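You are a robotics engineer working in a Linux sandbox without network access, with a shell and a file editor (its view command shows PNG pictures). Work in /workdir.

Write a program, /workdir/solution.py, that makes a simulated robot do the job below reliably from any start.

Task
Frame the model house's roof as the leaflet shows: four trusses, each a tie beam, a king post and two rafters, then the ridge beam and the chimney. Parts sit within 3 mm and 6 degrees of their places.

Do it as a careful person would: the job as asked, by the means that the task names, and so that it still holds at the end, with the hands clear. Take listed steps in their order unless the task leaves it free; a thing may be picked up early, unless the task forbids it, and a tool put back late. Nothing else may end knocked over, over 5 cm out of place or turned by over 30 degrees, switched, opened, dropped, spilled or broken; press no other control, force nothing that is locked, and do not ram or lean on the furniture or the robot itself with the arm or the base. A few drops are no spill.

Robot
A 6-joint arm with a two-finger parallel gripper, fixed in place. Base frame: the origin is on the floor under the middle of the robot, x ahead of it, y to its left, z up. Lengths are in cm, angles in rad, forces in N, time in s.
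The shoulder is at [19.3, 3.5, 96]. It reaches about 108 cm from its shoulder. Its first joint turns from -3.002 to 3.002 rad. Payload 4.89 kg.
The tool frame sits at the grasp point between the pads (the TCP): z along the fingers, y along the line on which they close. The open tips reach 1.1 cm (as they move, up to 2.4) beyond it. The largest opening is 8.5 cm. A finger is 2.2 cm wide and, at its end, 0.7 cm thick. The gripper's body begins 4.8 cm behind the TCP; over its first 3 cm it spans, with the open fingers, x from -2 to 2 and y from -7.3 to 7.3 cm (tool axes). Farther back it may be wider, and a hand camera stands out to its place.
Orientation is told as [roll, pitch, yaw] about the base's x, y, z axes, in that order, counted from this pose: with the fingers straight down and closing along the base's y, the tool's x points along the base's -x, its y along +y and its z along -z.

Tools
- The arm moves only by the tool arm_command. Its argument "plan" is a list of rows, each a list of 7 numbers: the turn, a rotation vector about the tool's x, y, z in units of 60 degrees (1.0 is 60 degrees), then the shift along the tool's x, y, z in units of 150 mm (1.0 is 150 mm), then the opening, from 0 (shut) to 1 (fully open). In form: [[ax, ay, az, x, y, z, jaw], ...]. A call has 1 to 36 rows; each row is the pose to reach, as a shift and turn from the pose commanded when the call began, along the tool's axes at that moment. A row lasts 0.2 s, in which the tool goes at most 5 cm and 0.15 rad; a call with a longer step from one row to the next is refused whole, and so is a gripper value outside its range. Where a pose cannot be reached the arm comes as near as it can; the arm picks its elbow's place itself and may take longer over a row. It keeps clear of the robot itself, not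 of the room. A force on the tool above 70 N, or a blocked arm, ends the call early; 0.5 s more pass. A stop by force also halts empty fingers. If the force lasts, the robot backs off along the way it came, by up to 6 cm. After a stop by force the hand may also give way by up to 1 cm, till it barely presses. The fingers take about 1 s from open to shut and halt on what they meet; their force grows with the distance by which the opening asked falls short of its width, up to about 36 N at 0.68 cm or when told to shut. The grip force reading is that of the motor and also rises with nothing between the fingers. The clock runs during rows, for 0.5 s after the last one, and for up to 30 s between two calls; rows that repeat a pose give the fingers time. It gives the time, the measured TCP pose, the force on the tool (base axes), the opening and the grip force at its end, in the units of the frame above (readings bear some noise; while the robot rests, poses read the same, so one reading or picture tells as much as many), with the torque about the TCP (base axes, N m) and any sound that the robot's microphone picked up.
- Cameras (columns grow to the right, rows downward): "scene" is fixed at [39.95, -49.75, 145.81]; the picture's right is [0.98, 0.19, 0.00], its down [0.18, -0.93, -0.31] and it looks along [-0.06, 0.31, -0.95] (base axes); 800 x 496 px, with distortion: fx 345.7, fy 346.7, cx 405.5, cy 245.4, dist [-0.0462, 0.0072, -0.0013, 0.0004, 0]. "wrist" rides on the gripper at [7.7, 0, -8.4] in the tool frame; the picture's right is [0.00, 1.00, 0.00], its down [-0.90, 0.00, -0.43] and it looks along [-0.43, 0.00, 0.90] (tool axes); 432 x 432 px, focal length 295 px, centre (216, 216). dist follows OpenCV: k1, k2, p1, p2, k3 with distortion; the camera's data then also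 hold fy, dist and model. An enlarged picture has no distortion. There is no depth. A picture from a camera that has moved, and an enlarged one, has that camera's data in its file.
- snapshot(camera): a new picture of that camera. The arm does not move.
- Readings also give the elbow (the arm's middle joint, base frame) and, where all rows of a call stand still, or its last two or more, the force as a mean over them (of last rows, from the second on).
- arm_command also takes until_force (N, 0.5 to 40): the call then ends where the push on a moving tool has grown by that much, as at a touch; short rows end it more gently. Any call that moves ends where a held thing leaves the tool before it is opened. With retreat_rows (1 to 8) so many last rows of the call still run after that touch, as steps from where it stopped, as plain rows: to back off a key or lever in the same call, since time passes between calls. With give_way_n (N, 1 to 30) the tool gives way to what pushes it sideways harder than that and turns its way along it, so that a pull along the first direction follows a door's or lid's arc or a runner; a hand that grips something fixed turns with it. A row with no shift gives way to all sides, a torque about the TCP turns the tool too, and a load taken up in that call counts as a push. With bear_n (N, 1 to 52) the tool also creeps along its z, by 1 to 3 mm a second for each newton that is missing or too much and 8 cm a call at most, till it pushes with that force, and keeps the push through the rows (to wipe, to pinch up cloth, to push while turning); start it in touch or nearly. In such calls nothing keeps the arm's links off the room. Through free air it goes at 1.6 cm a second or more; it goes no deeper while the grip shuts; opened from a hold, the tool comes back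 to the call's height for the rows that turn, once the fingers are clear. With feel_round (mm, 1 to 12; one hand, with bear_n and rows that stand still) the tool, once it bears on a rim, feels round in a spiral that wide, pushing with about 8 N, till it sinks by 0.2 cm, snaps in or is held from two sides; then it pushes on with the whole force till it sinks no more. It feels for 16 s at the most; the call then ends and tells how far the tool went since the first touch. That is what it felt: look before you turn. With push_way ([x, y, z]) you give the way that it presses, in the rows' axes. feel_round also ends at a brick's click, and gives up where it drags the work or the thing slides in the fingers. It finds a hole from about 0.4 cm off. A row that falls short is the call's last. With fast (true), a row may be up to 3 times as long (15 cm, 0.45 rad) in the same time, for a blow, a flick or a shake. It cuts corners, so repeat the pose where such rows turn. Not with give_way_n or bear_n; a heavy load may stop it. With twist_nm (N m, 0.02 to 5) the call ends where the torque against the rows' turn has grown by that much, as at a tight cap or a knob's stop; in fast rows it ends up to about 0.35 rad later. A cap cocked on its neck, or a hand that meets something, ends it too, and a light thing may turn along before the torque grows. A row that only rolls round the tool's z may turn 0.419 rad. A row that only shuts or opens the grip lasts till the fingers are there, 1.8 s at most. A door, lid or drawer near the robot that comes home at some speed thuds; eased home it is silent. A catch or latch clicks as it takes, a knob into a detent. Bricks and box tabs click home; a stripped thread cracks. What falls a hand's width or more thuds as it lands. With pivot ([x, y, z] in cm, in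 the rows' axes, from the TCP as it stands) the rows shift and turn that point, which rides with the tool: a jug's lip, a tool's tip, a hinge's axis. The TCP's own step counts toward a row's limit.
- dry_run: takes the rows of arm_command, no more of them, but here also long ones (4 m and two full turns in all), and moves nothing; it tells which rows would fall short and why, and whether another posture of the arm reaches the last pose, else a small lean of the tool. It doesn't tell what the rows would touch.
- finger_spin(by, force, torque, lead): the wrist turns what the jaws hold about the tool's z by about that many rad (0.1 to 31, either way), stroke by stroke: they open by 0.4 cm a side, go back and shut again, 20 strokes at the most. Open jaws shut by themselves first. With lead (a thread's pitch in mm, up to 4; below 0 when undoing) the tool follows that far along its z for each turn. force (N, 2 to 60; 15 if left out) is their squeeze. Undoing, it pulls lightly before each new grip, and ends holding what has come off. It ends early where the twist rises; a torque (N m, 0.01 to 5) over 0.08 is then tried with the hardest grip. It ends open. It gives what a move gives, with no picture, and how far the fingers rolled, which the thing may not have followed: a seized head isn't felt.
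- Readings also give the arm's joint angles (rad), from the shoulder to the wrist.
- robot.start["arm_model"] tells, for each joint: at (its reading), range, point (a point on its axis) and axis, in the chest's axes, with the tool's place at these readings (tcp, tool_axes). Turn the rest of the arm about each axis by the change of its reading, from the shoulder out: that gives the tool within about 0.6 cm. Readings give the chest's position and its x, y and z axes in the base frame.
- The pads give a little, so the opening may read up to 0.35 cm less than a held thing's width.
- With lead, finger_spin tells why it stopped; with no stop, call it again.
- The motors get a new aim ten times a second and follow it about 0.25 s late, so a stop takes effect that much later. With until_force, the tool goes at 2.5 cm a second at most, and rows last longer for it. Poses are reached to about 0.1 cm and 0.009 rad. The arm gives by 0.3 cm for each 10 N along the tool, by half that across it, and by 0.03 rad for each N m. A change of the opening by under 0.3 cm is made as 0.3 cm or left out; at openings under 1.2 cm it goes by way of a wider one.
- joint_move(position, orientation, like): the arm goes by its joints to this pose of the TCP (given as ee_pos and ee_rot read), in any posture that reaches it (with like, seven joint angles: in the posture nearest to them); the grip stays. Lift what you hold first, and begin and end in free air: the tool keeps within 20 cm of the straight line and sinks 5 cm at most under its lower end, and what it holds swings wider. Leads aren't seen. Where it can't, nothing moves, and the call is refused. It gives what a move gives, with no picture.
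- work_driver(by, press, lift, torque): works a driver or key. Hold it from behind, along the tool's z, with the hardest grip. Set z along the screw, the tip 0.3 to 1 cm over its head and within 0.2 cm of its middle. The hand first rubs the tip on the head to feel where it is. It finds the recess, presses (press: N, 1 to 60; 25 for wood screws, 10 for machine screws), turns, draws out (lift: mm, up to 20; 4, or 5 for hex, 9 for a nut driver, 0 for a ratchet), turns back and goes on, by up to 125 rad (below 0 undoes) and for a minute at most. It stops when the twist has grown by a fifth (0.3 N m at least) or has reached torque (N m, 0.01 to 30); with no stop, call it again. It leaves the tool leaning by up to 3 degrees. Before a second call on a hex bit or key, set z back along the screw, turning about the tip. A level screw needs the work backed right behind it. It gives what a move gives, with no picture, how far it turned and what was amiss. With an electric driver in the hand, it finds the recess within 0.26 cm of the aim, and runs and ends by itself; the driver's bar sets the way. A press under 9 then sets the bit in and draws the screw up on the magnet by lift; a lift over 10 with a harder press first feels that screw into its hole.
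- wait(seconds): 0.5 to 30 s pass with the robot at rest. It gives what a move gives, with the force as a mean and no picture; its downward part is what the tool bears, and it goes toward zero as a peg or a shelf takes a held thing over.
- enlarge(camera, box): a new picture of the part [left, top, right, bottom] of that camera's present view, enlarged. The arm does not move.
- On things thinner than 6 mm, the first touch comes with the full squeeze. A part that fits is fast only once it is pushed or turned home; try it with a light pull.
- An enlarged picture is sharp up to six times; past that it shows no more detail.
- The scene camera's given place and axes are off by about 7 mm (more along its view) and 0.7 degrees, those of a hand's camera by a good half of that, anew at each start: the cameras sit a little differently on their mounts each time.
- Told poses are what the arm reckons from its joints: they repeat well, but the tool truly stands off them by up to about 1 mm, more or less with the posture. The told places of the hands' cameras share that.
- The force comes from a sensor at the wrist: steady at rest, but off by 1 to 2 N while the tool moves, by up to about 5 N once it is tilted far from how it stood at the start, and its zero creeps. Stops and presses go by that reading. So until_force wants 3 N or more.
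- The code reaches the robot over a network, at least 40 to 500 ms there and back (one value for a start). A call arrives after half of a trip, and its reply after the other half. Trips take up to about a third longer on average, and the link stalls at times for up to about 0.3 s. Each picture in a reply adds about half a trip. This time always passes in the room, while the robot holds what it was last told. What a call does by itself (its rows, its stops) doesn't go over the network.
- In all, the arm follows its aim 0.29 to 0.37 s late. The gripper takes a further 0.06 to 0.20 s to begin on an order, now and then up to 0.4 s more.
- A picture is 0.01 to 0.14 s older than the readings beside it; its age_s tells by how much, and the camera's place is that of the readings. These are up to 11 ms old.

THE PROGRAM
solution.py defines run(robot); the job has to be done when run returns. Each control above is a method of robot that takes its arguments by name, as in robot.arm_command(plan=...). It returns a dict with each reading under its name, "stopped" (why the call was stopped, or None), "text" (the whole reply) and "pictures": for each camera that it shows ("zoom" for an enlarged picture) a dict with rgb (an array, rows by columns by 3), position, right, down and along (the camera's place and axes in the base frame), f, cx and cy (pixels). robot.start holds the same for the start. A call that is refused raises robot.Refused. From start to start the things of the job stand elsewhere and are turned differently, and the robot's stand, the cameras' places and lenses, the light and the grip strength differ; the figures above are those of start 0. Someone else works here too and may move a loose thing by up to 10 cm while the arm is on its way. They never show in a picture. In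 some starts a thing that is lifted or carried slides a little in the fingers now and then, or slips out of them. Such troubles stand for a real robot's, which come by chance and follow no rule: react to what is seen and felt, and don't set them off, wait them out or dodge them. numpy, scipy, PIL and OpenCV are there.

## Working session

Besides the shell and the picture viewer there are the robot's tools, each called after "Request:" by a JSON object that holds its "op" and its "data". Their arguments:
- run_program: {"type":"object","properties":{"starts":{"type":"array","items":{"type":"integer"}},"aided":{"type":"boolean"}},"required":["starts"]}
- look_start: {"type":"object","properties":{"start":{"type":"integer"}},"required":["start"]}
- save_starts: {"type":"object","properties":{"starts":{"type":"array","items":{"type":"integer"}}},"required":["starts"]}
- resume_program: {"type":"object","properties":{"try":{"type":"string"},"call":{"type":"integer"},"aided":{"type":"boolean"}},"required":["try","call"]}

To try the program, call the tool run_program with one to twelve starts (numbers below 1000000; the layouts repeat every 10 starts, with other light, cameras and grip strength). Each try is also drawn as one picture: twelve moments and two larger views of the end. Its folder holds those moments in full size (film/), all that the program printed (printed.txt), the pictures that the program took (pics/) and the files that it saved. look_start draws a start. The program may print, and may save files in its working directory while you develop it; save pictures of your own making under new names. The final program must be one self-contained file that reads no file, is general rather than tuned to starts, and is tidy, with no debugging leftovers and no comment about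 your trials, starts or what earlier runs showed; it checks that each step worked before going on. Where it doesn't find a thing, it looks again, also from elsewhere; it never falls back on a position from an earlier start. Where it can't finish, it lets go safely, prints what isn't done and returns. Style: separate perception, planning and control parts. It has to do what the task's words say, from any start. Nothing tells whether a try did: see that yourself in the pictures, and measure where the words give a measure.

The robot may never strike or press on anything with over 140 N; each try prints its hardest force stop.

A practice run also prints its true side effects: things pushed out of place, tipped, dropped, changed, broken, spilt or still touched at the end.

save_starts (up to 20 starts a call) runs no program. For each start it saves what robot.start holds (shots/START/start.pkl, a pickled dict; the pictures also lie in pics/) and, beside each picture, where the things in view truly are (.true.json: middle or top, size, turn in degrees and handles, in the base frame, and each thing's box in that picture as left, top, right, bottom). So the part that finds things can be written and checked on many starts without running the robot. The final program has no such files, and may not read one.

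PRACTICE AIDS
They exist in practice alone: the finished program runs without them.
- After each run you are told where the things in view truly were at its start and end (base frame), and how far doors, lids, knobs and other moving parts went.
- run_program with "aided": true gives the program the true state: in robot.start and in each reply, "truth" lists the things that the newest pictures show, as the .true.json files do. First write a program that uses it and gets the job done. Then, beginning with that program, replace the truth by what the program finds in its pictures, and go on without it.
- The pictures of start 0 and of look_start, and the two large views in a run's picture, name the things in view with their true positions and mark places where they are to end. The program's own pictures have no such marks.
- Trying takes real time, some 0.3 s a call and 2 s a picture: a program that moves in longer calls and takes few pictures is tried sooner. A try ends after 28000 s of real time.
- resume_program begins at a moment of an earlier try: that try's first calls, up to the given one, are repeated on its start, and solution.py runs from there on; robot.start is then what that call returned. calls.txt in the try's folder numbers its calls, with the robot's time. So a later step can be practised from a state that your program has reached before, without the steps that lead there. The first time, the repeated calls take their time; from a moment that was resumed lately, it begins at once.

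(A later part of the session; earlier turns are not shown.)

```bash
cd /workdir; cat src/32_find.py src/34_scene.py
```

```text
# ======================================================================================================
# Perception: finding things by their colour
# ======================================================================================================

# Logarithms of red over green, green over blue and brightness, each against the table's; and their spreads.
PAINTS = {"grey": ((0.0, 0.0, -0.1), (0.04, 0.05, 0.22)), "white": ((0.04, 0.09, 0.6), (0.04, 0.06, 0.2)),
          "pale": ((0.13, 0.29, 0.5), (0.035, 0.07, 0.35)), "tan": ((0.26, 0.36, 0.1), (0.04, 0.07, 0.35)),
          "red": ((0.51, 0.41, -0.25), (0.06, 0.07, 0.35)), "brick": ((0.58, 0.22, -0.6), (0.08, 0.05, 0.35)),
          "dark": ((0.3, 0.25, -0.85), (0.08, 0.08, 0.25)), "black": ((0.0, 0.05, -0.9), (0.08, 0.08, 0.3))}
# For each kind: its own paint, the paints of what may be in front of it, and the fineness of the search in cm.
LOOKS = {"house": ("pale", (), 1.0), "leaflet": ("white", ("pale", "tan", "red", "brick", "dark"), 1.5),
         "chimney": ("brick", ("white",), 0.5), "post": ("dark", ("tan",), 0.4), "stand": ("tan", ("dark",), 0.5),
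         "rack": ("tan", ("red",), 0.7), "holder": ("tan", ("red",), 0.4), "tie": ("pale", (), 0.45),
         "ridge": ("white", (), 0.45), "rafter": ("red", (), 0.4), "pads": ("black", (), 0)}
TWO_TONED = ("house", "leaflet", "chimney")
ALSO_PAINTED = {"house": ("white", "tan"), "leaflet": tuple(PAINTS), "chimney": ("red", "dark", "white"),
                "post": ("brick", "red", "tan"), "stand": ("pale",), "rack": ("pale", "dark"),
                "holder": ("pale", "dark"), "tie": ("white", "tan"), "ridge": (), "rafter": ("brick", "dark", "tan"),
                "hand": tuple(PAINTS)}
LONG_AXIS = {"tie": X, "ridge": X, "post": Z, "chimney": Z, "rafter": unit((FOOT_HOLE - HEAD_HOLE, 0, -RAFTER_RISE))}
LOOKALIKES = {"tie": turn(X, np.pi / 2), "ridge": turn(X, np.pi / 2), "rafter": turn(Y, np.pi)}


def log_colours(rgb):
    red, green, blue = np.moveaxis(np.log(np.asarray(rgb, np.float32) + 4), -1, 0)
    return np.stack([red - green, green - blue, green], -1)


def table_colour(views):
    """The table is the least yellow of the broad, evenly lit stretches below the hand."""
    colours = np.vstack([log_colours(cv2.blur(view.rgb, (5, 5))[:260:4, ::4]).reshape(-1, 3) for view in views])
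    colours = colours[np.abs(colours[:, 2] - np.median(colours[:, 2])) < 0.5]
    warmth = colours[:, 0] + colours[:, 1]
    return np.median(colours[warmth < np.percentile(warmth, 25)], axis=0)


def paint_shares(rgb, table):
    """For every second pixel, how likely each paint is."""
    colours = log_colours(cv2.GaussianBlur(rgb, (0, 0), 0.8)[::2, ::2]) - table
    bare = (np.abs(colours) < (0.04, 0.05, 0.4)).all(-1)
    colours[..., 2] -= np.median(colours[bare, 2]) if bare.mean() > 0.1 else 0
    likely = np.array([(1 + (((colours - mean) / spread) ** 2).sum(-1) / 8) ** -5.5 for mean, spread in PAINTS.values()])
    return dict(zip(PAINTS, (likely / (likely.sum(0) + 1e-4)).astype(np.float32)))


def sketch(view, body):
    """The depth of a body at every second pixel of a view; infinite where it is not."""
    T = view.place(body)
    if body not in view.sketches or not np.array_equal(view.sketches[body][0], T):
        depths, back = np.full(view.size[::-1] // 2, np.inf, np.float32), inv(T)
        for k, corners in enumerate(body.shape.hulls):
            pixels, depth = view.project(apply(T, corners))
            (u0, v0), (u1, v1) = np.clip([pixels.min(0) / 2, pixels.max(0) / 2 + 1], 0, view.size // 2).astype(int)
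            if u1 > u0 and v1 > v0 and depth.max() > 1:
                rays = view.rays(2.0 * np.stack(np.meshgrid(np.arange(u0, u1), np.arange(v0, v1)), -1)) @ back[:3, :3].T
                window = depths[v0:v1, u0:u1]
                np.minimum(window, body.shape.meet(k, apply(back, view.T[:3, 3]), rays), out=window)
        view.sketches[body] = T.copy(), depths if np.isfinite(depths).any() else None
    return view.sketches[body][1]


def votes(view, kind, known):
    """Pixel by pixel: how much speaks for an unknown thing of a kind, and the depth at which known things begin."""
    paint, in_front, _ = LOOKS[kind]
    shares = view.paints
    nearest, explained = np.full_like(shares[paint], 999), np.zeros(shares[paint].shape, np.uint8)
    for body in (*known, *view.riders):
        depths = sketch(view, body) if body.kind != "pads" else None
        if depths is not None:
            nearest = np.minimum(nearest, depths)
            if paint in ALSO_PAINTED[body.kind] or paint == LOOKS[body.kind][0]:
                explained |= np.isfinite(depths)
    share = shares[paint]
    if kind == "ridge":
        width = int(2 * view.f / (view.T[2, 3] - known[0].T[2, 3])) + 2
        share = cv2.morphologyEx(share, cv2.MORPH_TOPHAT, np.ones((width, width)))
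    against = 1 - share - 0.8 * sum(shares[other] for other in in_front)
    return share * (1 - cv2.dilate(explained, np.ones((3, 3)))) - 1.3 * against, cv2.erode(nearest, np.ones((3, 3)))


class Volume:
    """A grid of cells over the table that holds the views' mean vote for an unknown thing in each."""

    def __init__(self, views, kind, known, low, high):
        self.cell, self.low = LOOKS[kind][2], np.array(low, float)
        nx, ny, nz = np.ceil((high - self.low) / self.cell).astype(int) + 1
        total, count = np.zeros((2, nz, ny, nx), np.float32)
        for view in views:
            vote, nearest = votes(view, kind, known)
            blur = max(0.3, self.cell * view.f / np.linalg.norm(view.T[2, 3] - low[2]) / 5)
            layers = np.dstack([cv2.GaussianBlur(vote, (0, 0), blur), nearest])
            lens = np.array([[view.f / 2, 0, view.centre[0] / 2], [0, view.f / 2, view.centre[1] / 2], [0, 0, 1]])
            matrix = lens @ (inv(view.T) @ pose(self.cell * np.eye(3), self.low))[:3]
            slant = (matrix[2, 0] * np.arange(nx) + matrix[2, 1] * np.arange(ny)[:, None]).astype(np.float32)
            for level in range(nz):
                plane = np.column_stack([matrix[:, :2], matrix[:, 3] + level * matrix[:, 2]])
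                warped = cv2.warpPerspective(layers, plane, (int(nx), int(ny)), flags=cv2.INTER_NEAREST | cv2.WARP_INVERSE_MAP)
                depth = slant + np.float32(plane[2, 2])
                seen = (depth > 3) & (depth < warped[..., 1] + 1.5 * self.cell)
                total[level] += warped[..., 0] * seen
                count[level] += seen
        self.values = total / (count + 0.4)

    def best(self, cells, attitudes, probes, ring, count):
        """The best poses that put a body's middle in one of the cells, turned by one of the attitudes."""
        pad = int(np.linalg.norm(ring, axis=1).max() / self.cell) + 2
        values = np.pad(self.values, ((1, 1), (pad, pad), (pad, pad)))
        values[0] = -1
        strides = np.array([1, values.shape[2], values.shape[1] * values.shape[2]])
        weights = np.r_[np.full(len(probes), 1 / len(probes)), np.full(len(ring), -0.3 / len(ring))].astype(np.float32)
        offsets = np.round(np.vstack([probes, ring]) @ attitudes.transpose(0, 2, 1) / self.cell) @ strides
        offsets, starts = offsets.T.astype(np.int32), ((cells + (pad, pad, 1)) @ strides).astype(np.int32)
        score = sum(values.take(starts[:, None] + offsets[k], mode="clip") for k in range(4)).ravel() * weights[0]
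        pairs, done = np.arange(len(score)), 4
        for keep, upto in ((150000, 14), (15000, len(weights)), (count, len(weights))):
            if len(pairs) > keep:
                kept = np.argpartition(-score, keep)[:keep]
                pairs, score = pairs[kept], score[kept]
            where, how = np.divmod(pairs, len(attitudes))
            for k in range(done, upto):
                score += weights[k] * values.take(starts[where] + offsets[k, how], mode="clip")
            done = upto
        order = np.argsort(-score)
        return score[order], attitudes[how[order]], self.low + self.cell * cells[where[order]]


@functools.lru_cache(None)
def probes_of(kind):
    """Points, counted from its middle, where a thing shows its own paint; and points around it that do not."""
    shape, cell = SHAPES[kind], LOOKS[kind][2]
    low, high = shape.corners.min(0), shape.corners.max(0)
    cloud = np.random.default_rng(0).uniform(low - 2.5 * cell, high + 2.5 * cell, (60000, 3))
    depth = shape.depth(cloud)
    inside, around = depth < -min(0.2, cell / 2), (depth > 1.3 * cell) & (depth < 2 * cell)
    x, y, z = cloud.T
    if kind == "house":
        inside &= (z < BASE_TOP) & ((np.abs(x) < WALL_X - 2.5) | (x < SOCKET_X) & (np.abs(y) > 4))
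        around = around & (z > 0) & (z < BASE_TOP) | (depth < 0) & (z > WALL_TOP - 1)
    elif kind == "leaflet":
        inside, around = (depth < 0) & (z > 1) & (z < 18), (depth > 2) & (z > 0) & (z < 1) & (x < 0)
    elif kind == "chimney":
        inside &= (z > CHIMNEY_TENON) & (z < 9)
        around &= z < 9
    elif kind not in PARTS:
        inside &= (np.hypot(x, y) > 1.5) | (kind != "holder")
        around &= (z > 0) & (z < high[2])
    return scattered(cloud[inside], 48) - shape.centre, scattered(cloud[around], 48) - shape.centre


@functools.lru_cache(None)
def attitudes_of(kind, any_way):
    """The ways in which a thing may be turned: as it was laid out, or any way at all."""
    step = min(10 * DEG, 1.5 * LOOKS[kind][2] / SHAPES[kind].radius)
    yaws = np.array([turn(Z, yaw)[:3, :3] for yaw in np.arange(0, 2 * np.pi, step)])
    if not any_way:
        return yaws[:len(yaws) // (1 if kind in ("house", "rack", "leaflet") else 2) + 1]
    axis = LONG_AXIS[kind]
    level = inv(frame(Y, axis) @ turn(Y, -np.pi / 2))
    rolls = {"rafter": np.arange(0, 360, 22.5), "post": np.arange(0, 180, 22.5), "chimney": (0, 45, 90, 135)}.get(kind, (0,))
    pitches = np.arange(0, 50 * DEG, 1.3 * step)
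    pitches = np.r_[pitches, -pitches[1:], -np.pi / 2] if axis is Z else pitches
    return np.vstack([yaws @ (turn(Y, pitch) @ turn(X, roll * DEG) @ level)[:3, :3] for pitch in pitches for roll in rolls])


def guesses(views, kind, known, low, high, any_way):
    """Poses at which an unknown thing of a kind may stand, in groups of rivals, the likeliest group first."""
    shape, (probes, ring) = SHAPES[kind], probes_of(kind)
    volume = Volume(views, kind, known, low, high)
    levels = np.arange(len(volume.values))
    if not any_way and kind != "house":
        levels = np.round([(shape.centre[2] - shape.corners[:, 2].min() + RACK_PLATE * (kind == "post")) / volume.cell]).astype(int)
    size = 2 * int(min(shape.radius / 2, 1 if kind in LONG_AXIS else 9) / volume.cell) + 1
    height = 0 if any_way else int(np.round(np.median(probes[:, 2]) / volume.cell))
    levels = levels[(levels + height >= 0) & (levels + height < len(volume.values))]
    promise = np.array([cv2.blur(np.maximum(volume.values[level + height], 0), (size, size)) for level in levels])
    promise -= 0.01 * volume.cell * levels[:, None, None] * any_way
    attitudes = attitudes_of(kind, any_way)
    first = np.argsort(-promise, axis=None)[:min((promise > 0.08).sum(), 8000000 // len(attitudes))]
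    if not len(first):
        return
    z, y, x = np.unravel_index(first, promise.shape)
    scores, turns, middles = volume.best(np.column_stack([x, y, levels[z]]), attitudes, probes, ring, 4000)
    points = probes[:24] @ turns.transpose(0, 2, 1) + middles[:, None]
    left = scores > 0.2
    while left.any():
        leader = left.argmax()
        distance = np.linalg.norm(middles - middles[leader], axis=1)
        rivals, group = np.flatnonzero(left & (distance < 2.5) & (scores > 0.7 * scores[leader])), []
        while len(rivals) and len(group) < (6 if any_way else 3):
            group.append(pose(turns[rivals[0]], middles[rivals[0]]) @ shift(-shape.centre))
            taken = cKDTree(probes @ turns[rivals[0]].T + middles[rivals[0]])
            rivals = rivals[taken.query(points[rivals])[0].max(1) > 0.2 * shape.radius ** 0.5 + 2 * volume.cell]
        yield scores[leader], group
        left &= distance > 2.5


# ======================================================================================================
# Perception: keeping track of the table
# ======================================================================================================

FROM_AFAR, FROM_NEAR = (1.4, 1.0, 0.6), (0.35, 0.25, 0.15, 0.1)
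BORNE_OUT, CERTAIN = 0.52, 0.7
NUDGED = np.array([0.15, 0.15, 0.15, 0.03, 0.03, 0.03])
PLAY = np.array([0.05, 0.05, 0.03, 0.008, 0.008, 0.015])
DRAGGED = np.array([0.15, 0.15, 0.02, 0.0005, 0.0005, 0.01])
GRIPPED = np.array([0.1, 0.05, 0.06, 0.005, 0.012, 0.005])
SLID = np.array([1.0, 0.05, 0.6, 0.005, 0.25, 0.005])
LAYOUT_ORDER = ("leaflet", "chimney", "rack", "post", "stand", "holder", "tie", "ridge", "rafter")


def paint_agreement(body, views, others):
    """The share of a body's visible probes that show its paint, and how many views' worth of them are visible."""
    probes = apply(body.T, probes_of(body.kind)[0] + body.shape.centre)
    paint, in_front, _ = LOOKS[body.kind]
    good = total = 0.0
    for view in views:
        shown = view.shows(probes, [b for b in (*view.riders, *others) if b is not body])
        u, v = np.round(view.project(probes[shown])[0] / 2).astype(int).T
        shares = view.paints
        good += shares[paint][v, u].sum()
        total += shown.sum() - 0.8 * sum(shares[other][v, u].sum() for other in in_front)
    return good / max(total, 1e-9), total / len(probes)


def clearance(body, others):
    """How far a body is from the nearest of the others; below zero where it reaches into one."""
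    near = [b for b in others if b is not body and np.linalg.norm(b.middle - body.middle) < b.shape.radius + body.shape.radius]
    points = apply(body.T, body.shape.surface[::3])
    gaps = [(b.shape.depth(apply(inv(b.T), points)).min(), b.kind in ("stand", "holder", "house")) for b in near]
    return min([9.0] + [max(gap, -0.3) if has_sockets else gap for gap, has_sockets in gaps])


@functools.lru_cache(None)
def resting_faces(kind, slope=0.0):
    """The planes on which a thing can lie still, even on such a slope."""
    shape = SHAPES[kind]
    weight, planes = shape.surface.mean(0), faces_of(shape.corners)[0]
    heights = -(planes[:, :3] @ weight + planes[:, 3])
    cosines = planes[:, :3] @ planes[:, :3].T
    steepest = cosines + slope * np.sqrt(np.maximum(1 - cosines ** 2, 0))
    return planes[(heights[:, None] * steepest <= heights + 1e-6).all(1)]


class Scene:
    """All that is known to stand on the table, and the load: a body whose pose is given in the tool frame."""

    def __init__(self):
        self.bodies, self.lost, self.built = [], [], {}
        self.house = self.table = self.ground = self.load = None

    def of_kind(self, kind):
        return [body for body in self.bodies if body.kind == kind]

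    def missing(self, kind):
        return COUNTS[kind] - len(self.of_kind(kind)) - (self.load is not None and self.load.kind == kind)

    def open_places(self):
        """What is left of the leaflet's first unfinished step."""
        return next(filter(None, ([place for place in step if place not in self.built] for step in STEPS)), [])

    def remove(self, body):
        self.bodies.remove(body)
        self.built = {place: part for place, part in self.built.items() if part is not body}

    def lose(self, body):
        """A thing is not where it was. Its old place stays barred till it is found."""
        self.remove(body)
        self.lost.append(body)

    def enter(self, part, places):
        """Counts a part as built in if it sits in one of the places."""
        self.built = {place: body for place, body in self.built.items() if body is not part}
        part.bearer = None
        for place in places:
            for T in place.poses if place.kind == part.kind else ():
                seated = Body(part.kind, self.house.T @ T)
                if np.linalg.norm(seated.middle - part.middle) < 0.3 and apart(seated.T, part.T)[1] < 5 * DEG:
                    part.T, part.bearer, self.built[place] = part.T @ inv(T) @ place.T, self.house, part

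    def play(self, place):
        """How far the parts that bear a place have it shifted and turned, in the house's frame."""
        if not place.joints:
            return np.eye(4)
        points = np.array([point for point, _ in place.joints])
        moved = np.array([apply(inv(self.house.T) @ self.built[below].T @ inv(below.T), point) if below else point
                          for point, below in place.joints]) - points
        middle, arms = points.mean(0), (points - points.mean(0)) * (1, 1, 0)
        yaw = np.cross(arms, moved)[:, 2].sum() / ((arms ** 2).sum() + 1e-9)
        return shift(middle + moved.mean(0) * (1, 1, 0)) @ turn(Z, yaw) @ shift(-middle)

    def merit(self, body, views, others):
        """How well the pictures, and the things around, bear a body out: 1 at best."""
        edges, _ = agreement(body, views, others)
        paint, seen = paint_agreement(body, views, others)
        merit = (0.6 * edges + 0.4 * paint) * min(1, 0.5 + seen)
        if body.kind not in PARTS:
            return merit
        height, gap = apply(body.T, body.shape.corners)[:, 2].min() - self.table, clearance(body, others)
        return merit - 0.5 * max(0, -min(height, gap + 0.1) - 0.3) - 0.15 * np.clip(min(height, gap) - 0.6, 0, 2)

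    def settle(self, body, views):
        """Lays a part flat where it nearly is, unless the pictures tell otherwise."""
        planes = resting_faces(body.kind)
        plane = planes[(planes[:, :3] @ body.T[2, :3]).argmin()]
        axis, height = np.cross(body.T[:3, :3] @ plane[:3], -Z), -plane[:3] @ body.shape.centre - plane[3]
        floor = self.table + RACK_PLATE * (body.kind == "post" and plane[2] < -0.99)
        if np.linalg.norm(axis) < 7 * DEG and abs(body.middle[2] - height - floor) < 0.45:
            flat = Body(body.kind, shift(*body.middle[:2], floor + height) @ turn(unit(axis), np.arcsin(np.linalg.norm(axis)))
                        @ shift(-body.middle) @ body.T)
            others = [b for b in self.bodies if b is not body]
            fit({flat: FLAT}, views, others, FROM_NEAR, drift=0)
            if agreement(flat, views, others)[0] > agreement(body, views, others)[0] - 0.06:
                body.T, body.flat = flat.T, True
                return
        body.flat = False

    def tell_apart(self, body, views):
        """Of two ways round that look much alike, takes the one that the pictures favour; tells by how much."""
        others = [b for b in self.bodies if b is not body]
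        twin = Body(body.kind, body.T @ LOOKALIKES[body.kind])
        for rival in (body, twin):
            fit({rival: FLAT if body.flat else FREE}, views, others, (0.25, 0.15, 0.1), drift=0)
        (share, size), (twin_share, twin_size) = (agreement(rival, views, others) for rival in (body, twin))
        lead = ((twin_share - 0.35) * twin_size - (share - 0.35) * size) / max(size, twin_size, 1e-9)
        if lead > 0:
            body.T = twin.T
        return abs(lead)

    def best_of(self, kind, poses, views, spread):
        rivals = [Body(kind, T) for T in poses]
        for body in rivals:
            if spread is FLAT:
                body.T[2, 3] += self.table + RACK_PLATE * (kind == "post") - apply(body.T, body.shape.corners)[:, 2].min()
            fit({body: spread}, views, self.bodies, (2.5,) * (LOOKS[kind][2] >= 1) + FROM_AFAR + FROM_NEAR, drift=0)
        merits = [self.merit(body, views, self.bodies) for body in rivals]
        return rivals[np.argmax(merits)], max(merits)

    def detect(self, kind, views, low, high, any_way):
        """Looks for the missing things of a kind between two corners of the table, and adds those that it finds."""
        top = 18 if any_way or kind == "leaflet" else SHAPES[kind].corners[:, 2].max() + 1
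        added = []
        while self.missing(kind) > 0:
            found = []
            groups = guesses(views, kind, self.bodies, (*low, self.table), (*high, self.table + top), any_way)
            for _, poses in itertools.islice(groups, self.missing(kind) + 4):
                body, merit = self.best_of(kind, poses, views, FREE if any_way else FLAT)
                found.append((merit, body))
            fresh = []
            for merit, body in sorted(found, key=lambda pair: -pair[0]):
                clear = clearance(body, fresh) > 1.0
                if merit > max(BORNE_OUT, max(m for m, _ in found) - 0.15) and clear and self.missing(kind) > 0:
                    body.flat, body.merit = not any_way, merit
                    if any_way:
                        self.settle(body, views)
                    if kind in LOOKALIKES:
                        self.tell_apart(body, views)
                    self.bodies.append(body)
                    fresh.append(body)
            if not fresh:
                break
            added += fresh
        self.lost = [body for body in self.lost if self.missing(body.kind) > 0]
        return added

    def confirm(self, body, views):
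        """Refits a body to fresh views, from farther off if need be; tells whether they bear it out."""
        before, found = body.T, []
        for spread, reaches in ((FLAT, FROM_NEAR), (FLAT, FROM_AFAR + FROM_NEAR)) if body.flat else (
                (NUDGED, FROM_NEAR), (FREE, FROM_AFAR + FROM_NEAR)):
            trial = Body(body.kind, before)
            others = [b for b in self.bodies if b is not body]
            fit({trial: spread}, views, others, reaches, drift=0)
            found.append((self.merit(trial, views, others), trial.T))
            if found[0][0] > CERTAIN:
                break
        body.merit, T = max(found, key=lambda pair: pair[0])
        if body.merit > BORNE_OUT:
            for carried in [body] + [b for b in self.bodies if b.bearer is body]:
                carried.T = T @ inv(before) @ carried.T
        return body.merit > BORNE_OUT

    def review(self, views):
        """Follows up the loose things that fresh views do not show where they were."""
        for body in [b for b in self.bodies if not b.bearer and b is not self.house]:
            paint, seen = paint_agreement(body, views, self.bodies)
            if seen > 0.7 and paint < 0.4 and not self.confirm(body, views):
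                self.lose(body)

    def track_house(self, views):
        """Refits the house, and each built-in part within its play."""
        if self.merit(self.house, views, self.bodies) < BORNE_OUT:
            self.confirm(self.house, views)
        for place, part in self.built.items():
            part.T = self.house.T @ place.T
        fit({self.house: DRAGGED, **dict.fromkeys(self.built.values(), PLAY)}, views, self.bodies, FROM_NEAR)

    def track_load(self, view):
        """Refits the load, which may have slid between the pads; tells whether the picture bears it out."""
        rider, found = view.riders[-1], []
        slides = [shift(x, 0, z) @ turn(Y, angle) for angle in (0, -0.15, 0.15, -0.3, 0.3, -0.5, 0.5)
                  for x, z in ((0, 0), (-0.6, 0), (0.6, 0), (0, 0.6))]
        for number, slide in enumerate([np.eye(4)] + slides):
            rider.T = view.tool @ shift(0, 0, 1.5) @ slide @ shift(0, 0, -1.5) @ self.load.T
            fit({rider: SLID if number else GRIPPED}, [view], self.bodies, (0.45, 0.45)[:2 * number] + FROM_NEAR,
                view.tool[:3, :3])
            found.append((agreement(rider, [view], self.bodies)[0] + 0.05 * (number == 0), rider.T))
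            if number and max(share for share, _ in found) > CERTAIN:
                break
        self.load.merit, rider.T = max(found, key=lambda pair: pair[0])
        self.load.T = inv(view.tool) @ rider.T
        return self.load.merit > 0.4

    def find_house(self, views, height):
        """Looks for the house on a table that lies somewhere below the given height."""
        ground = np.vstack([view.T[:3, 3] + ray * (height - 30 - view.T[2, 3]) / ray[2] for view in views
                            for ray in view.rays(view.size * np.array([(0, 0), (1, 0), (0, 0.7), (1, 0.7)]))])
        groups = guesses(views, "house", [], (*ground.min(0)[:2], height - 45), (*ground.max(0)[:2], height - 12), False)
        found = [self.best_of("house", poses, views, np.array([2, 2, 2, 0.001, 0.001, 0.2]))
                 for _, poses in itertools.islice(groups, 5)]
        return max(found, key=lambda pair: pair[1], default=(None, 0))
```

```bash
cd /workdir; cat src/40_motion.py src/60_control.py
```

```text
# ======================================================================================================
# Planning: reach, room and ways
# ======================================================================================================

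FULL_GAP = 8.5
DOWN = pose(np.diag([-1.0, 1.0, -1.0]))
HAND_MARGINS = np.array([0.0, 0.03, 0.25, 0.3, 0.3, 0.3, 0.6, 0.6, 0.6, 0.6])
LINK_RADIUS = 6.0


class Kinematics:
    """The six-joint arm with its elbow up, sized from the robot's own description."""

    def __init__(self, start):
        model = start["arm_model"]
        used = [0, 1, 3, 4, 5, 6]
        point, axis = np.array(model["point"])[used], np.array(model["axis"])[used]
        self.base = point[0] + start["chest position"]
        self.upper = np.linalg.norm(np.cross(point[2] - point[1], axis[1]))
        self.fore = np.linalg.norm(np.cross(point[3] - point[2], axis[1]))
        self.side = (point[4] - point[0]) @ axis[1]
        self.link = abs((point[5] - point[4]) @ axis[4])
        self.hand = (np.array(model["tcp"]) - point[4]) @ axis[5]
        self.low, self.high = np.array(model["range"])[used].T
        self.low, self.high = np.maximum(self.low + 0.06, (-9, -9, 0.3, -9, 0.4, -9)), np.minimum(self.high - 0.06, (9, 9, 2.7, 9, 2.74, 9))

    def joints(self, T):
        """Joint angles for a tool pose, or None where it is out of easy reach."""
        along = T[:3, 2]
        centre = T[:3, 3] - self.hand * along - self.base
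        span = np.hypot(*centre[:2])
        if span < self.side + 8:
            return None
        pan = np.arctan2(centre[1], centre[0]) - np.arcsin(self.side / span)
        radial, lateral = np.array([np.cos(pan), np.sin(pan), 0]), np.array([-np.sin(pan), np.cos(pan), 0])
        a_r, a_l, a_z = along @ radial, along @ lateral, along[2]
        pitch = np.arctan2(-a_r, -a_z)
        link = np.cos(pitch) * radial - np.sin(pitch) * Z
        r, z = centre @ radial - self.link * np.cos(pitch), centre[2] + self.link * np.sin(pitch)
        cosine = (r * r + z * z - self.upper ** 2 - self.fore ** 2) / (2 * self.upper * self.fore)
        if abs(cosine) > 1:
            return None
        elbow = np.arccos(cosine)
        shoulder = np.arctan2(r, z) - np.arctan2(self.fore * np.sin(elbow), self.upper + self.fore * cosine)
        q = np.array([pan, shoulder, elbow, shoulder + elbow - pitch, np.arccos(np.clip(a_l, -1, 1)),
                      np.arctan2(T[:3, 1] @ link, -T[:3, 0] @ link)])
        return q if (q > self.low).all() and (q < self.high).all() else None

    def skeleton(self, q):
        """The tool's pose, and the points from the elbow out to the back of the hand."""
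        radial, lateral = np.array([np.cos(q[0]), np.sin(q[0]), 0]), np.array([-np.sin(q[0]), np.cos(q[0]), 0])
        pitch = q[1] + q[2] - q[3]
        elbow = self.base + self.upper * (np.sin(q[1]) * radial + np.cos(q[1]) * Z)
        wrist = elbow + self.fore * (np.sin(q[1] + q[2]) * radial + np.cos(q[1] + q[2]) * Z)
        link = np.cos(pitch) * radial - np.sin(pitch) * Z
        along = np.cos(q[4]) * lateral - np.sin(q[4]) * (np.sin(pitch) * radial + np.cos(pitch) * Z)
        centre = wrist + self.side * lateral + self.link * link
        T = frame(np.cross(link, along), along, centre + self.hand * along) @ turn(Z, q[5])
        return T, np.array([elbow, wrist, wrist + self.side * lateral, centre, centre + (self.hand - 18) * along])

    def bearing(self, point):
        return np.arctan2(point[1] - self.base[1], point[0] - self.base[0])

    def outward(self, point):
        return unit((np.asarray(point) - self.base) * (1, 1, 0))


@functools.lru_cache(None)
def hand_solids(gap):
    """The hand's boxes as (inverse pose, half sizes, corners with their margin)."""
    return [(inv(B), half, apply(B, box(*np.outer(half + margin, (-1, 1)).ravel())))
            for (B, half), margin in zip(hand_boxes(gap), HAND_MARGINS)]


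@functools.lru_cache(None)
def hand_hull(gap):
    corners = np.vstack([corners * (1, side, 1) for _, _, corners in hand_solids(gap) for side in (1, -1)])
    return corners[ConvexHull(corners).vertices]


def hand_distance(points, gap, room=3.0):
    """How far the nearest of some points, given in the tool frame, is from the hand, if that is less than the room."""
    points = np.column_stack([points[:, 0], np.abs(points[:, 1]), points[:, 2]])
    for (back, half, corners), margin in zip(hand_solids(gap), HAND_MARGINS):
        close = points[(points[:, 2] < corners[:, 2].max() + room) & (points[:, 2] > corners[:, 2].min() - room)]
        if len(close) and room >= 0:
            outside = np.abs(apply(back, close)) - half
            distance = np.linalg.norm(np.maximum(outside, 0), axis=1) + np.minimum(outside.max(1), 0)
            room = min(room, distance.min() - margin)
    return room


class Space:
    """The things on the table as a cloud of points, to tell how much room the robot and its load have."""

    def __init__(self, kinematics, bodies, table):
        self.kinematics, self.table = kinematics, table
        self.wall = next((inv(body.T)[0] - (0, 0, 0, LEAFLET_DEPTH + 1) for body in bodies if body.kind == "leaflet"), None)
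        self.cloud = np.vstack([apply(body.T, body.shape.surface) for body in bodies] or [np.zeros((1, 3))])
        self.coarse = self.cloud[::7]
        self.tree = cKDTree(self.cloud)

    def near(self, point, radius):
        return self.cloud[self.tree.query_ball_point(point, radius, return_sorted=False)]

    def hand_room(self, T, gap):
        """The least room around hand and arm at a tool pose, up to 3 cm; below zero where they cannot be."""
        q = self.kinematics.joints(T)
        if q is None:
            return -9.0
        corners, joints = apply(T, hand_hull(gap)), self.kinematics.skeleton(q)[1]
        room = min(3.0, corners[:, 2].min() - self.table, joints[:, 2].min() - LINK_RADIUS - self.table,
                   np.hypot(*(np.vstack([joints[3:], corners]) - self.kinematics.base).T[:2]).min() - 16)
        if self.wall is not None:
            room = min(room, -(corners @ self.wall[:3]).max() - self.wall[3], -(joints @ self.wall[:3]).max() - self.wall[3] - LINK_RADIUS)
        if room >= 0:
            room = hand_distance(apply(inv(T), self.near(apply(T, (1, 0, -6)), 14)), gap, room)
        tall = self.coarse[self.coarse[:, 2] > joints[:, 2].min() - LINK_RADIUS - room]
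        for a, b in zip(joints[:-1], joints[1:]) if len(tall) and room >= 0 else ():
            share = np.clip((tall - a) @ (b - a) / ((b - a) @ (b - a)), 0, 1)
            room = min(room, np.linalg.norm(tall - a - np.outer(share, b - a), axis=1).min() - LINK_RADIUS)
        return room

    def least_room(self, poses, gap):
        room = 3.0
        for T in poses:
            room = min(room, self.hand_room(T, gap)) if room >= 0 else room
        return room

    def load_room(self, shape, T, above=-np.inf):
        """The least room around a part at a pose, up to 3 cm, towards all that reaches above a height."""
        room = min(3.0, apply(T, shape.corners)[:, 2].min() - self.table) if above < self.table else 3.0
        points = self.near(apply(T, shape.centre), shape.radius + 3)
        points = points[points[:, 2] > above]
        return min(room, shape.depth(apply(inv(T), points)).min()) if len(points) else room

    def room(self, T, gap, load=None):
        """As hand_room, with a load: a body whose pose is given in the tool frame."""
        room = self.hand_room(T, gap)
        return room if load is None or room < 0 else min(room, self.load_room(load.shape, T @ load.T))

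    def raised(self, T, rise):
        """The pose so much higher, drawn in towards the robot as far as its reach calls for."""
        for pull in np.arange(0, 1.5 * rise + 0.1, 0.5):
            higher = shift(rise * Z - pull * self.kinematics.outward(T[:3, 3])) @ T
            if self.kinematics.joints(higher) is not None:
                return higher
        return None

    def swing(self, A, B):
        """Poses along which the joints turn evenly from A to B."""
        a, b = self.kinematics.joints(A), self.kinematics.joints(B)
        if a is None or b is None:
            return straight(A, B)
        count = int(np.ceil(max(np.abs(b - a).max() / 0.12, np.abs(b - a)[:3].max() / 0.025, 1)))
        return [self.kinematics.skeleton(a + (b - a) * k / count)[0] for k in range(1, count)] + [B]

    def way(self, A, B, gap, load=None):
        """Legs that lead from A to B, as low as leaves them room; None if there are none."""
        ends = [max(self.room(T, gap, load), -0.3) for T in (A, B)]

        def clear(poses, need):
            return all(self.room(T, gap, load) >= need for T in poses)

        distance, angle = apart(A, B)
        if distance < 6 and angle < 0.3 and clear(straight(A, B)[:-1], min(*ends, 1.5) - 0.3):
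            return [straight(A, B)]
        lowest = self.table + (17 if distance > 15 else 8)
        for height in np.arange(max(min(A[2, 3], B[2, 3]), lowest), self.table + 46, 2.5):
            up, over = (T if T[2, 3] > height - 0.5 else self.raised(T, height - T[2, 3]) for T in (A, B))
            if up is None or over is None:
                continue
            across = self.swing(up, over)
            if (clear([up, *across], 2.0) and (up is A or clear(straight(A, up), min(ends[0], 0.3) - 0.3))
                    and (over is B or clear(straight(over, B), min(ends[1], 0.3) - 0.3))):
                return [straight(A, up)] * (up is not A) + [across] + [straight(over, B)] * (over is not B)
        return None


def straight(A, B, spacing=1.0, turning=0.1):
    distance, angle = apart(A, B)
    count = int(np.ceil(max(distance / spacing, angle / turning, 1)))
    return [blend(A, B, k / count) for k in range(1, count + 1)]



# ======================================================================================================
# Control
# ======================================================================================================

MAX_ROWS, ROW_SHIFT, ROW_TURN = 36, 4.4, 0.13


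def eased(poses):
    """Rows along closely spaced poses that ease in and out, in as many runs as their number calls for."""
    effort = np.cumsum([0] + [max(np.divide(apart(A, B), (ROW_SHIFT, ROW_TURN))) + 1e-9 for A, B in zip(poses[:-1], poses[1:])])
    runs = int(np.ceil(effort[-1] / (MAX_ROWS - 3)))
    length = effort[-1] / runs
    rows = np.arange(int(np.ceil(length)) + 2) + 0.5
    speed = np.minimum(1, np.minimum(rows, len(rows) - rows) / 2)
    for run in range(runs):
        marks = np.interp(length * (run + np.cumsum(speed) / speed.sum()), effort, np.arange(len(poses)))
        yield [blend(poses[int(k)], poses[min(int(k) + 1, len(poses) - 1)], k % 1) for k in marks]


class Arm:
    """Sends moves to the robot, and keeps its last readings and the aim from which the next rows count."""

    def __init__(self, robot):
        self.robot, self.reading = robot, robot.start
        self.aim, self.doubt, self.opening = self.tool, 0.5, min(self.gap, FULL_GAP)

    @property
    def tool(self):
        turned = Rotation.from_euler("xyz", self.reading["ee_rot"]).as_matrix()
        return pose(turned, self.reading["ee_pos"]) @ DOWN

    @property
    def gap(self):
        return self.reading["finger_gap"]

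    def send(self, poses, **options):
        """One call; tells whether the tool got to the last of the poses."""
        back = inv(self.aim)
        plan = [[*(rotation_vector(back @ T) / (60 * DEG)).tolist(), *((back @ T)[:3, 3] / 15).tolist(),
                 float(self.opening / FULL_GAP)] for T in poses]
        self.reading = self.robot.arm_command(plan=plan, **options)
        distance, angle = apart(self.tool, poses[-1])
        if self.reading["stopped"] or distance > 0.6 or angle > 0.04:
            self.lose_aim()
            return False
        if apart(self.aim, poses[-1])[0] > 0.5:
            self.aim, self.doubt = blend(poses[-1], self.tool, self.doubt), max(0.2, self.doubt / (1 + self.doubt))
        else:
            self.aim = poses[-1]
        return True

    def lose_aim(self):
        """After a stop the aim is only known to be near the tool; the next moves tell it better."""
        self.aim, self.doubt = self.tool, 0.9

    def follow(self, legs):
        """Goes through free air along legs of closely spaced poses; tells whether it got to the end."""
        calls, start = [[]], self.aim
        for leg in legs:
            for rows in eased([start, *leg]):
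                calls += [[]] * (len(calls[-1]) + len(rows) > MAX_ROWS)
                calls[-1] = calls[-1] + rows
            start = leg[-1]
        return all(self.send(rows) for rows in calls)

    def feel(self, T, force=4.0, step=0.5):
        """Goes straight to T in short rows until something resists; tells whether it got there."""
        poses = straight(self.aim, T, step, 0.04)
        return all(self.send(poses[k:k + MAX_ROWS], until_force=force) for k in range(0, len(poses), MAX_ROWS))

    def press(self, slowly, depth, force):
        """Pushes straight down, at first slowly, and gives way sideways to what guides the load."""
        drops = np.r_[np.arange(0.14, min(slowly, depth), 0.14), np.arange(slowly, depth - 0.1, 0.25), depth]
        self.send([shift(0, 0, -drop) @ self.aim for drop in drops], until_force=force, give_way_n=3.0)
        self.lose_aim()

    def feel_round(self):
        """Bears down on a rim and feels round for the hole."""
        self.send([self.aim] * 2, bear_n=8.0, feel_round=3.0, push_way=(-self.aim[2, :3]).tolist())
        self.lose_aim()

    def grip(self, opening):
        self.opening = opening
        self.send([self.aim] * 3)

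    def photograph(self, zoom=1.0, centre=(216, 216)):
        if zoom <= 1:
            return self.robot.snapshot(camera="wrist")["pictures"]["wrist"]
        half = 216 / zoom
        u, v = np.clip(centre, half, 432 - half).tolist()
        return self.robot.enlarge(camera="wrist", box=[u - half, v - half, u + half, v + half])["pictures"]["zoom"]
```

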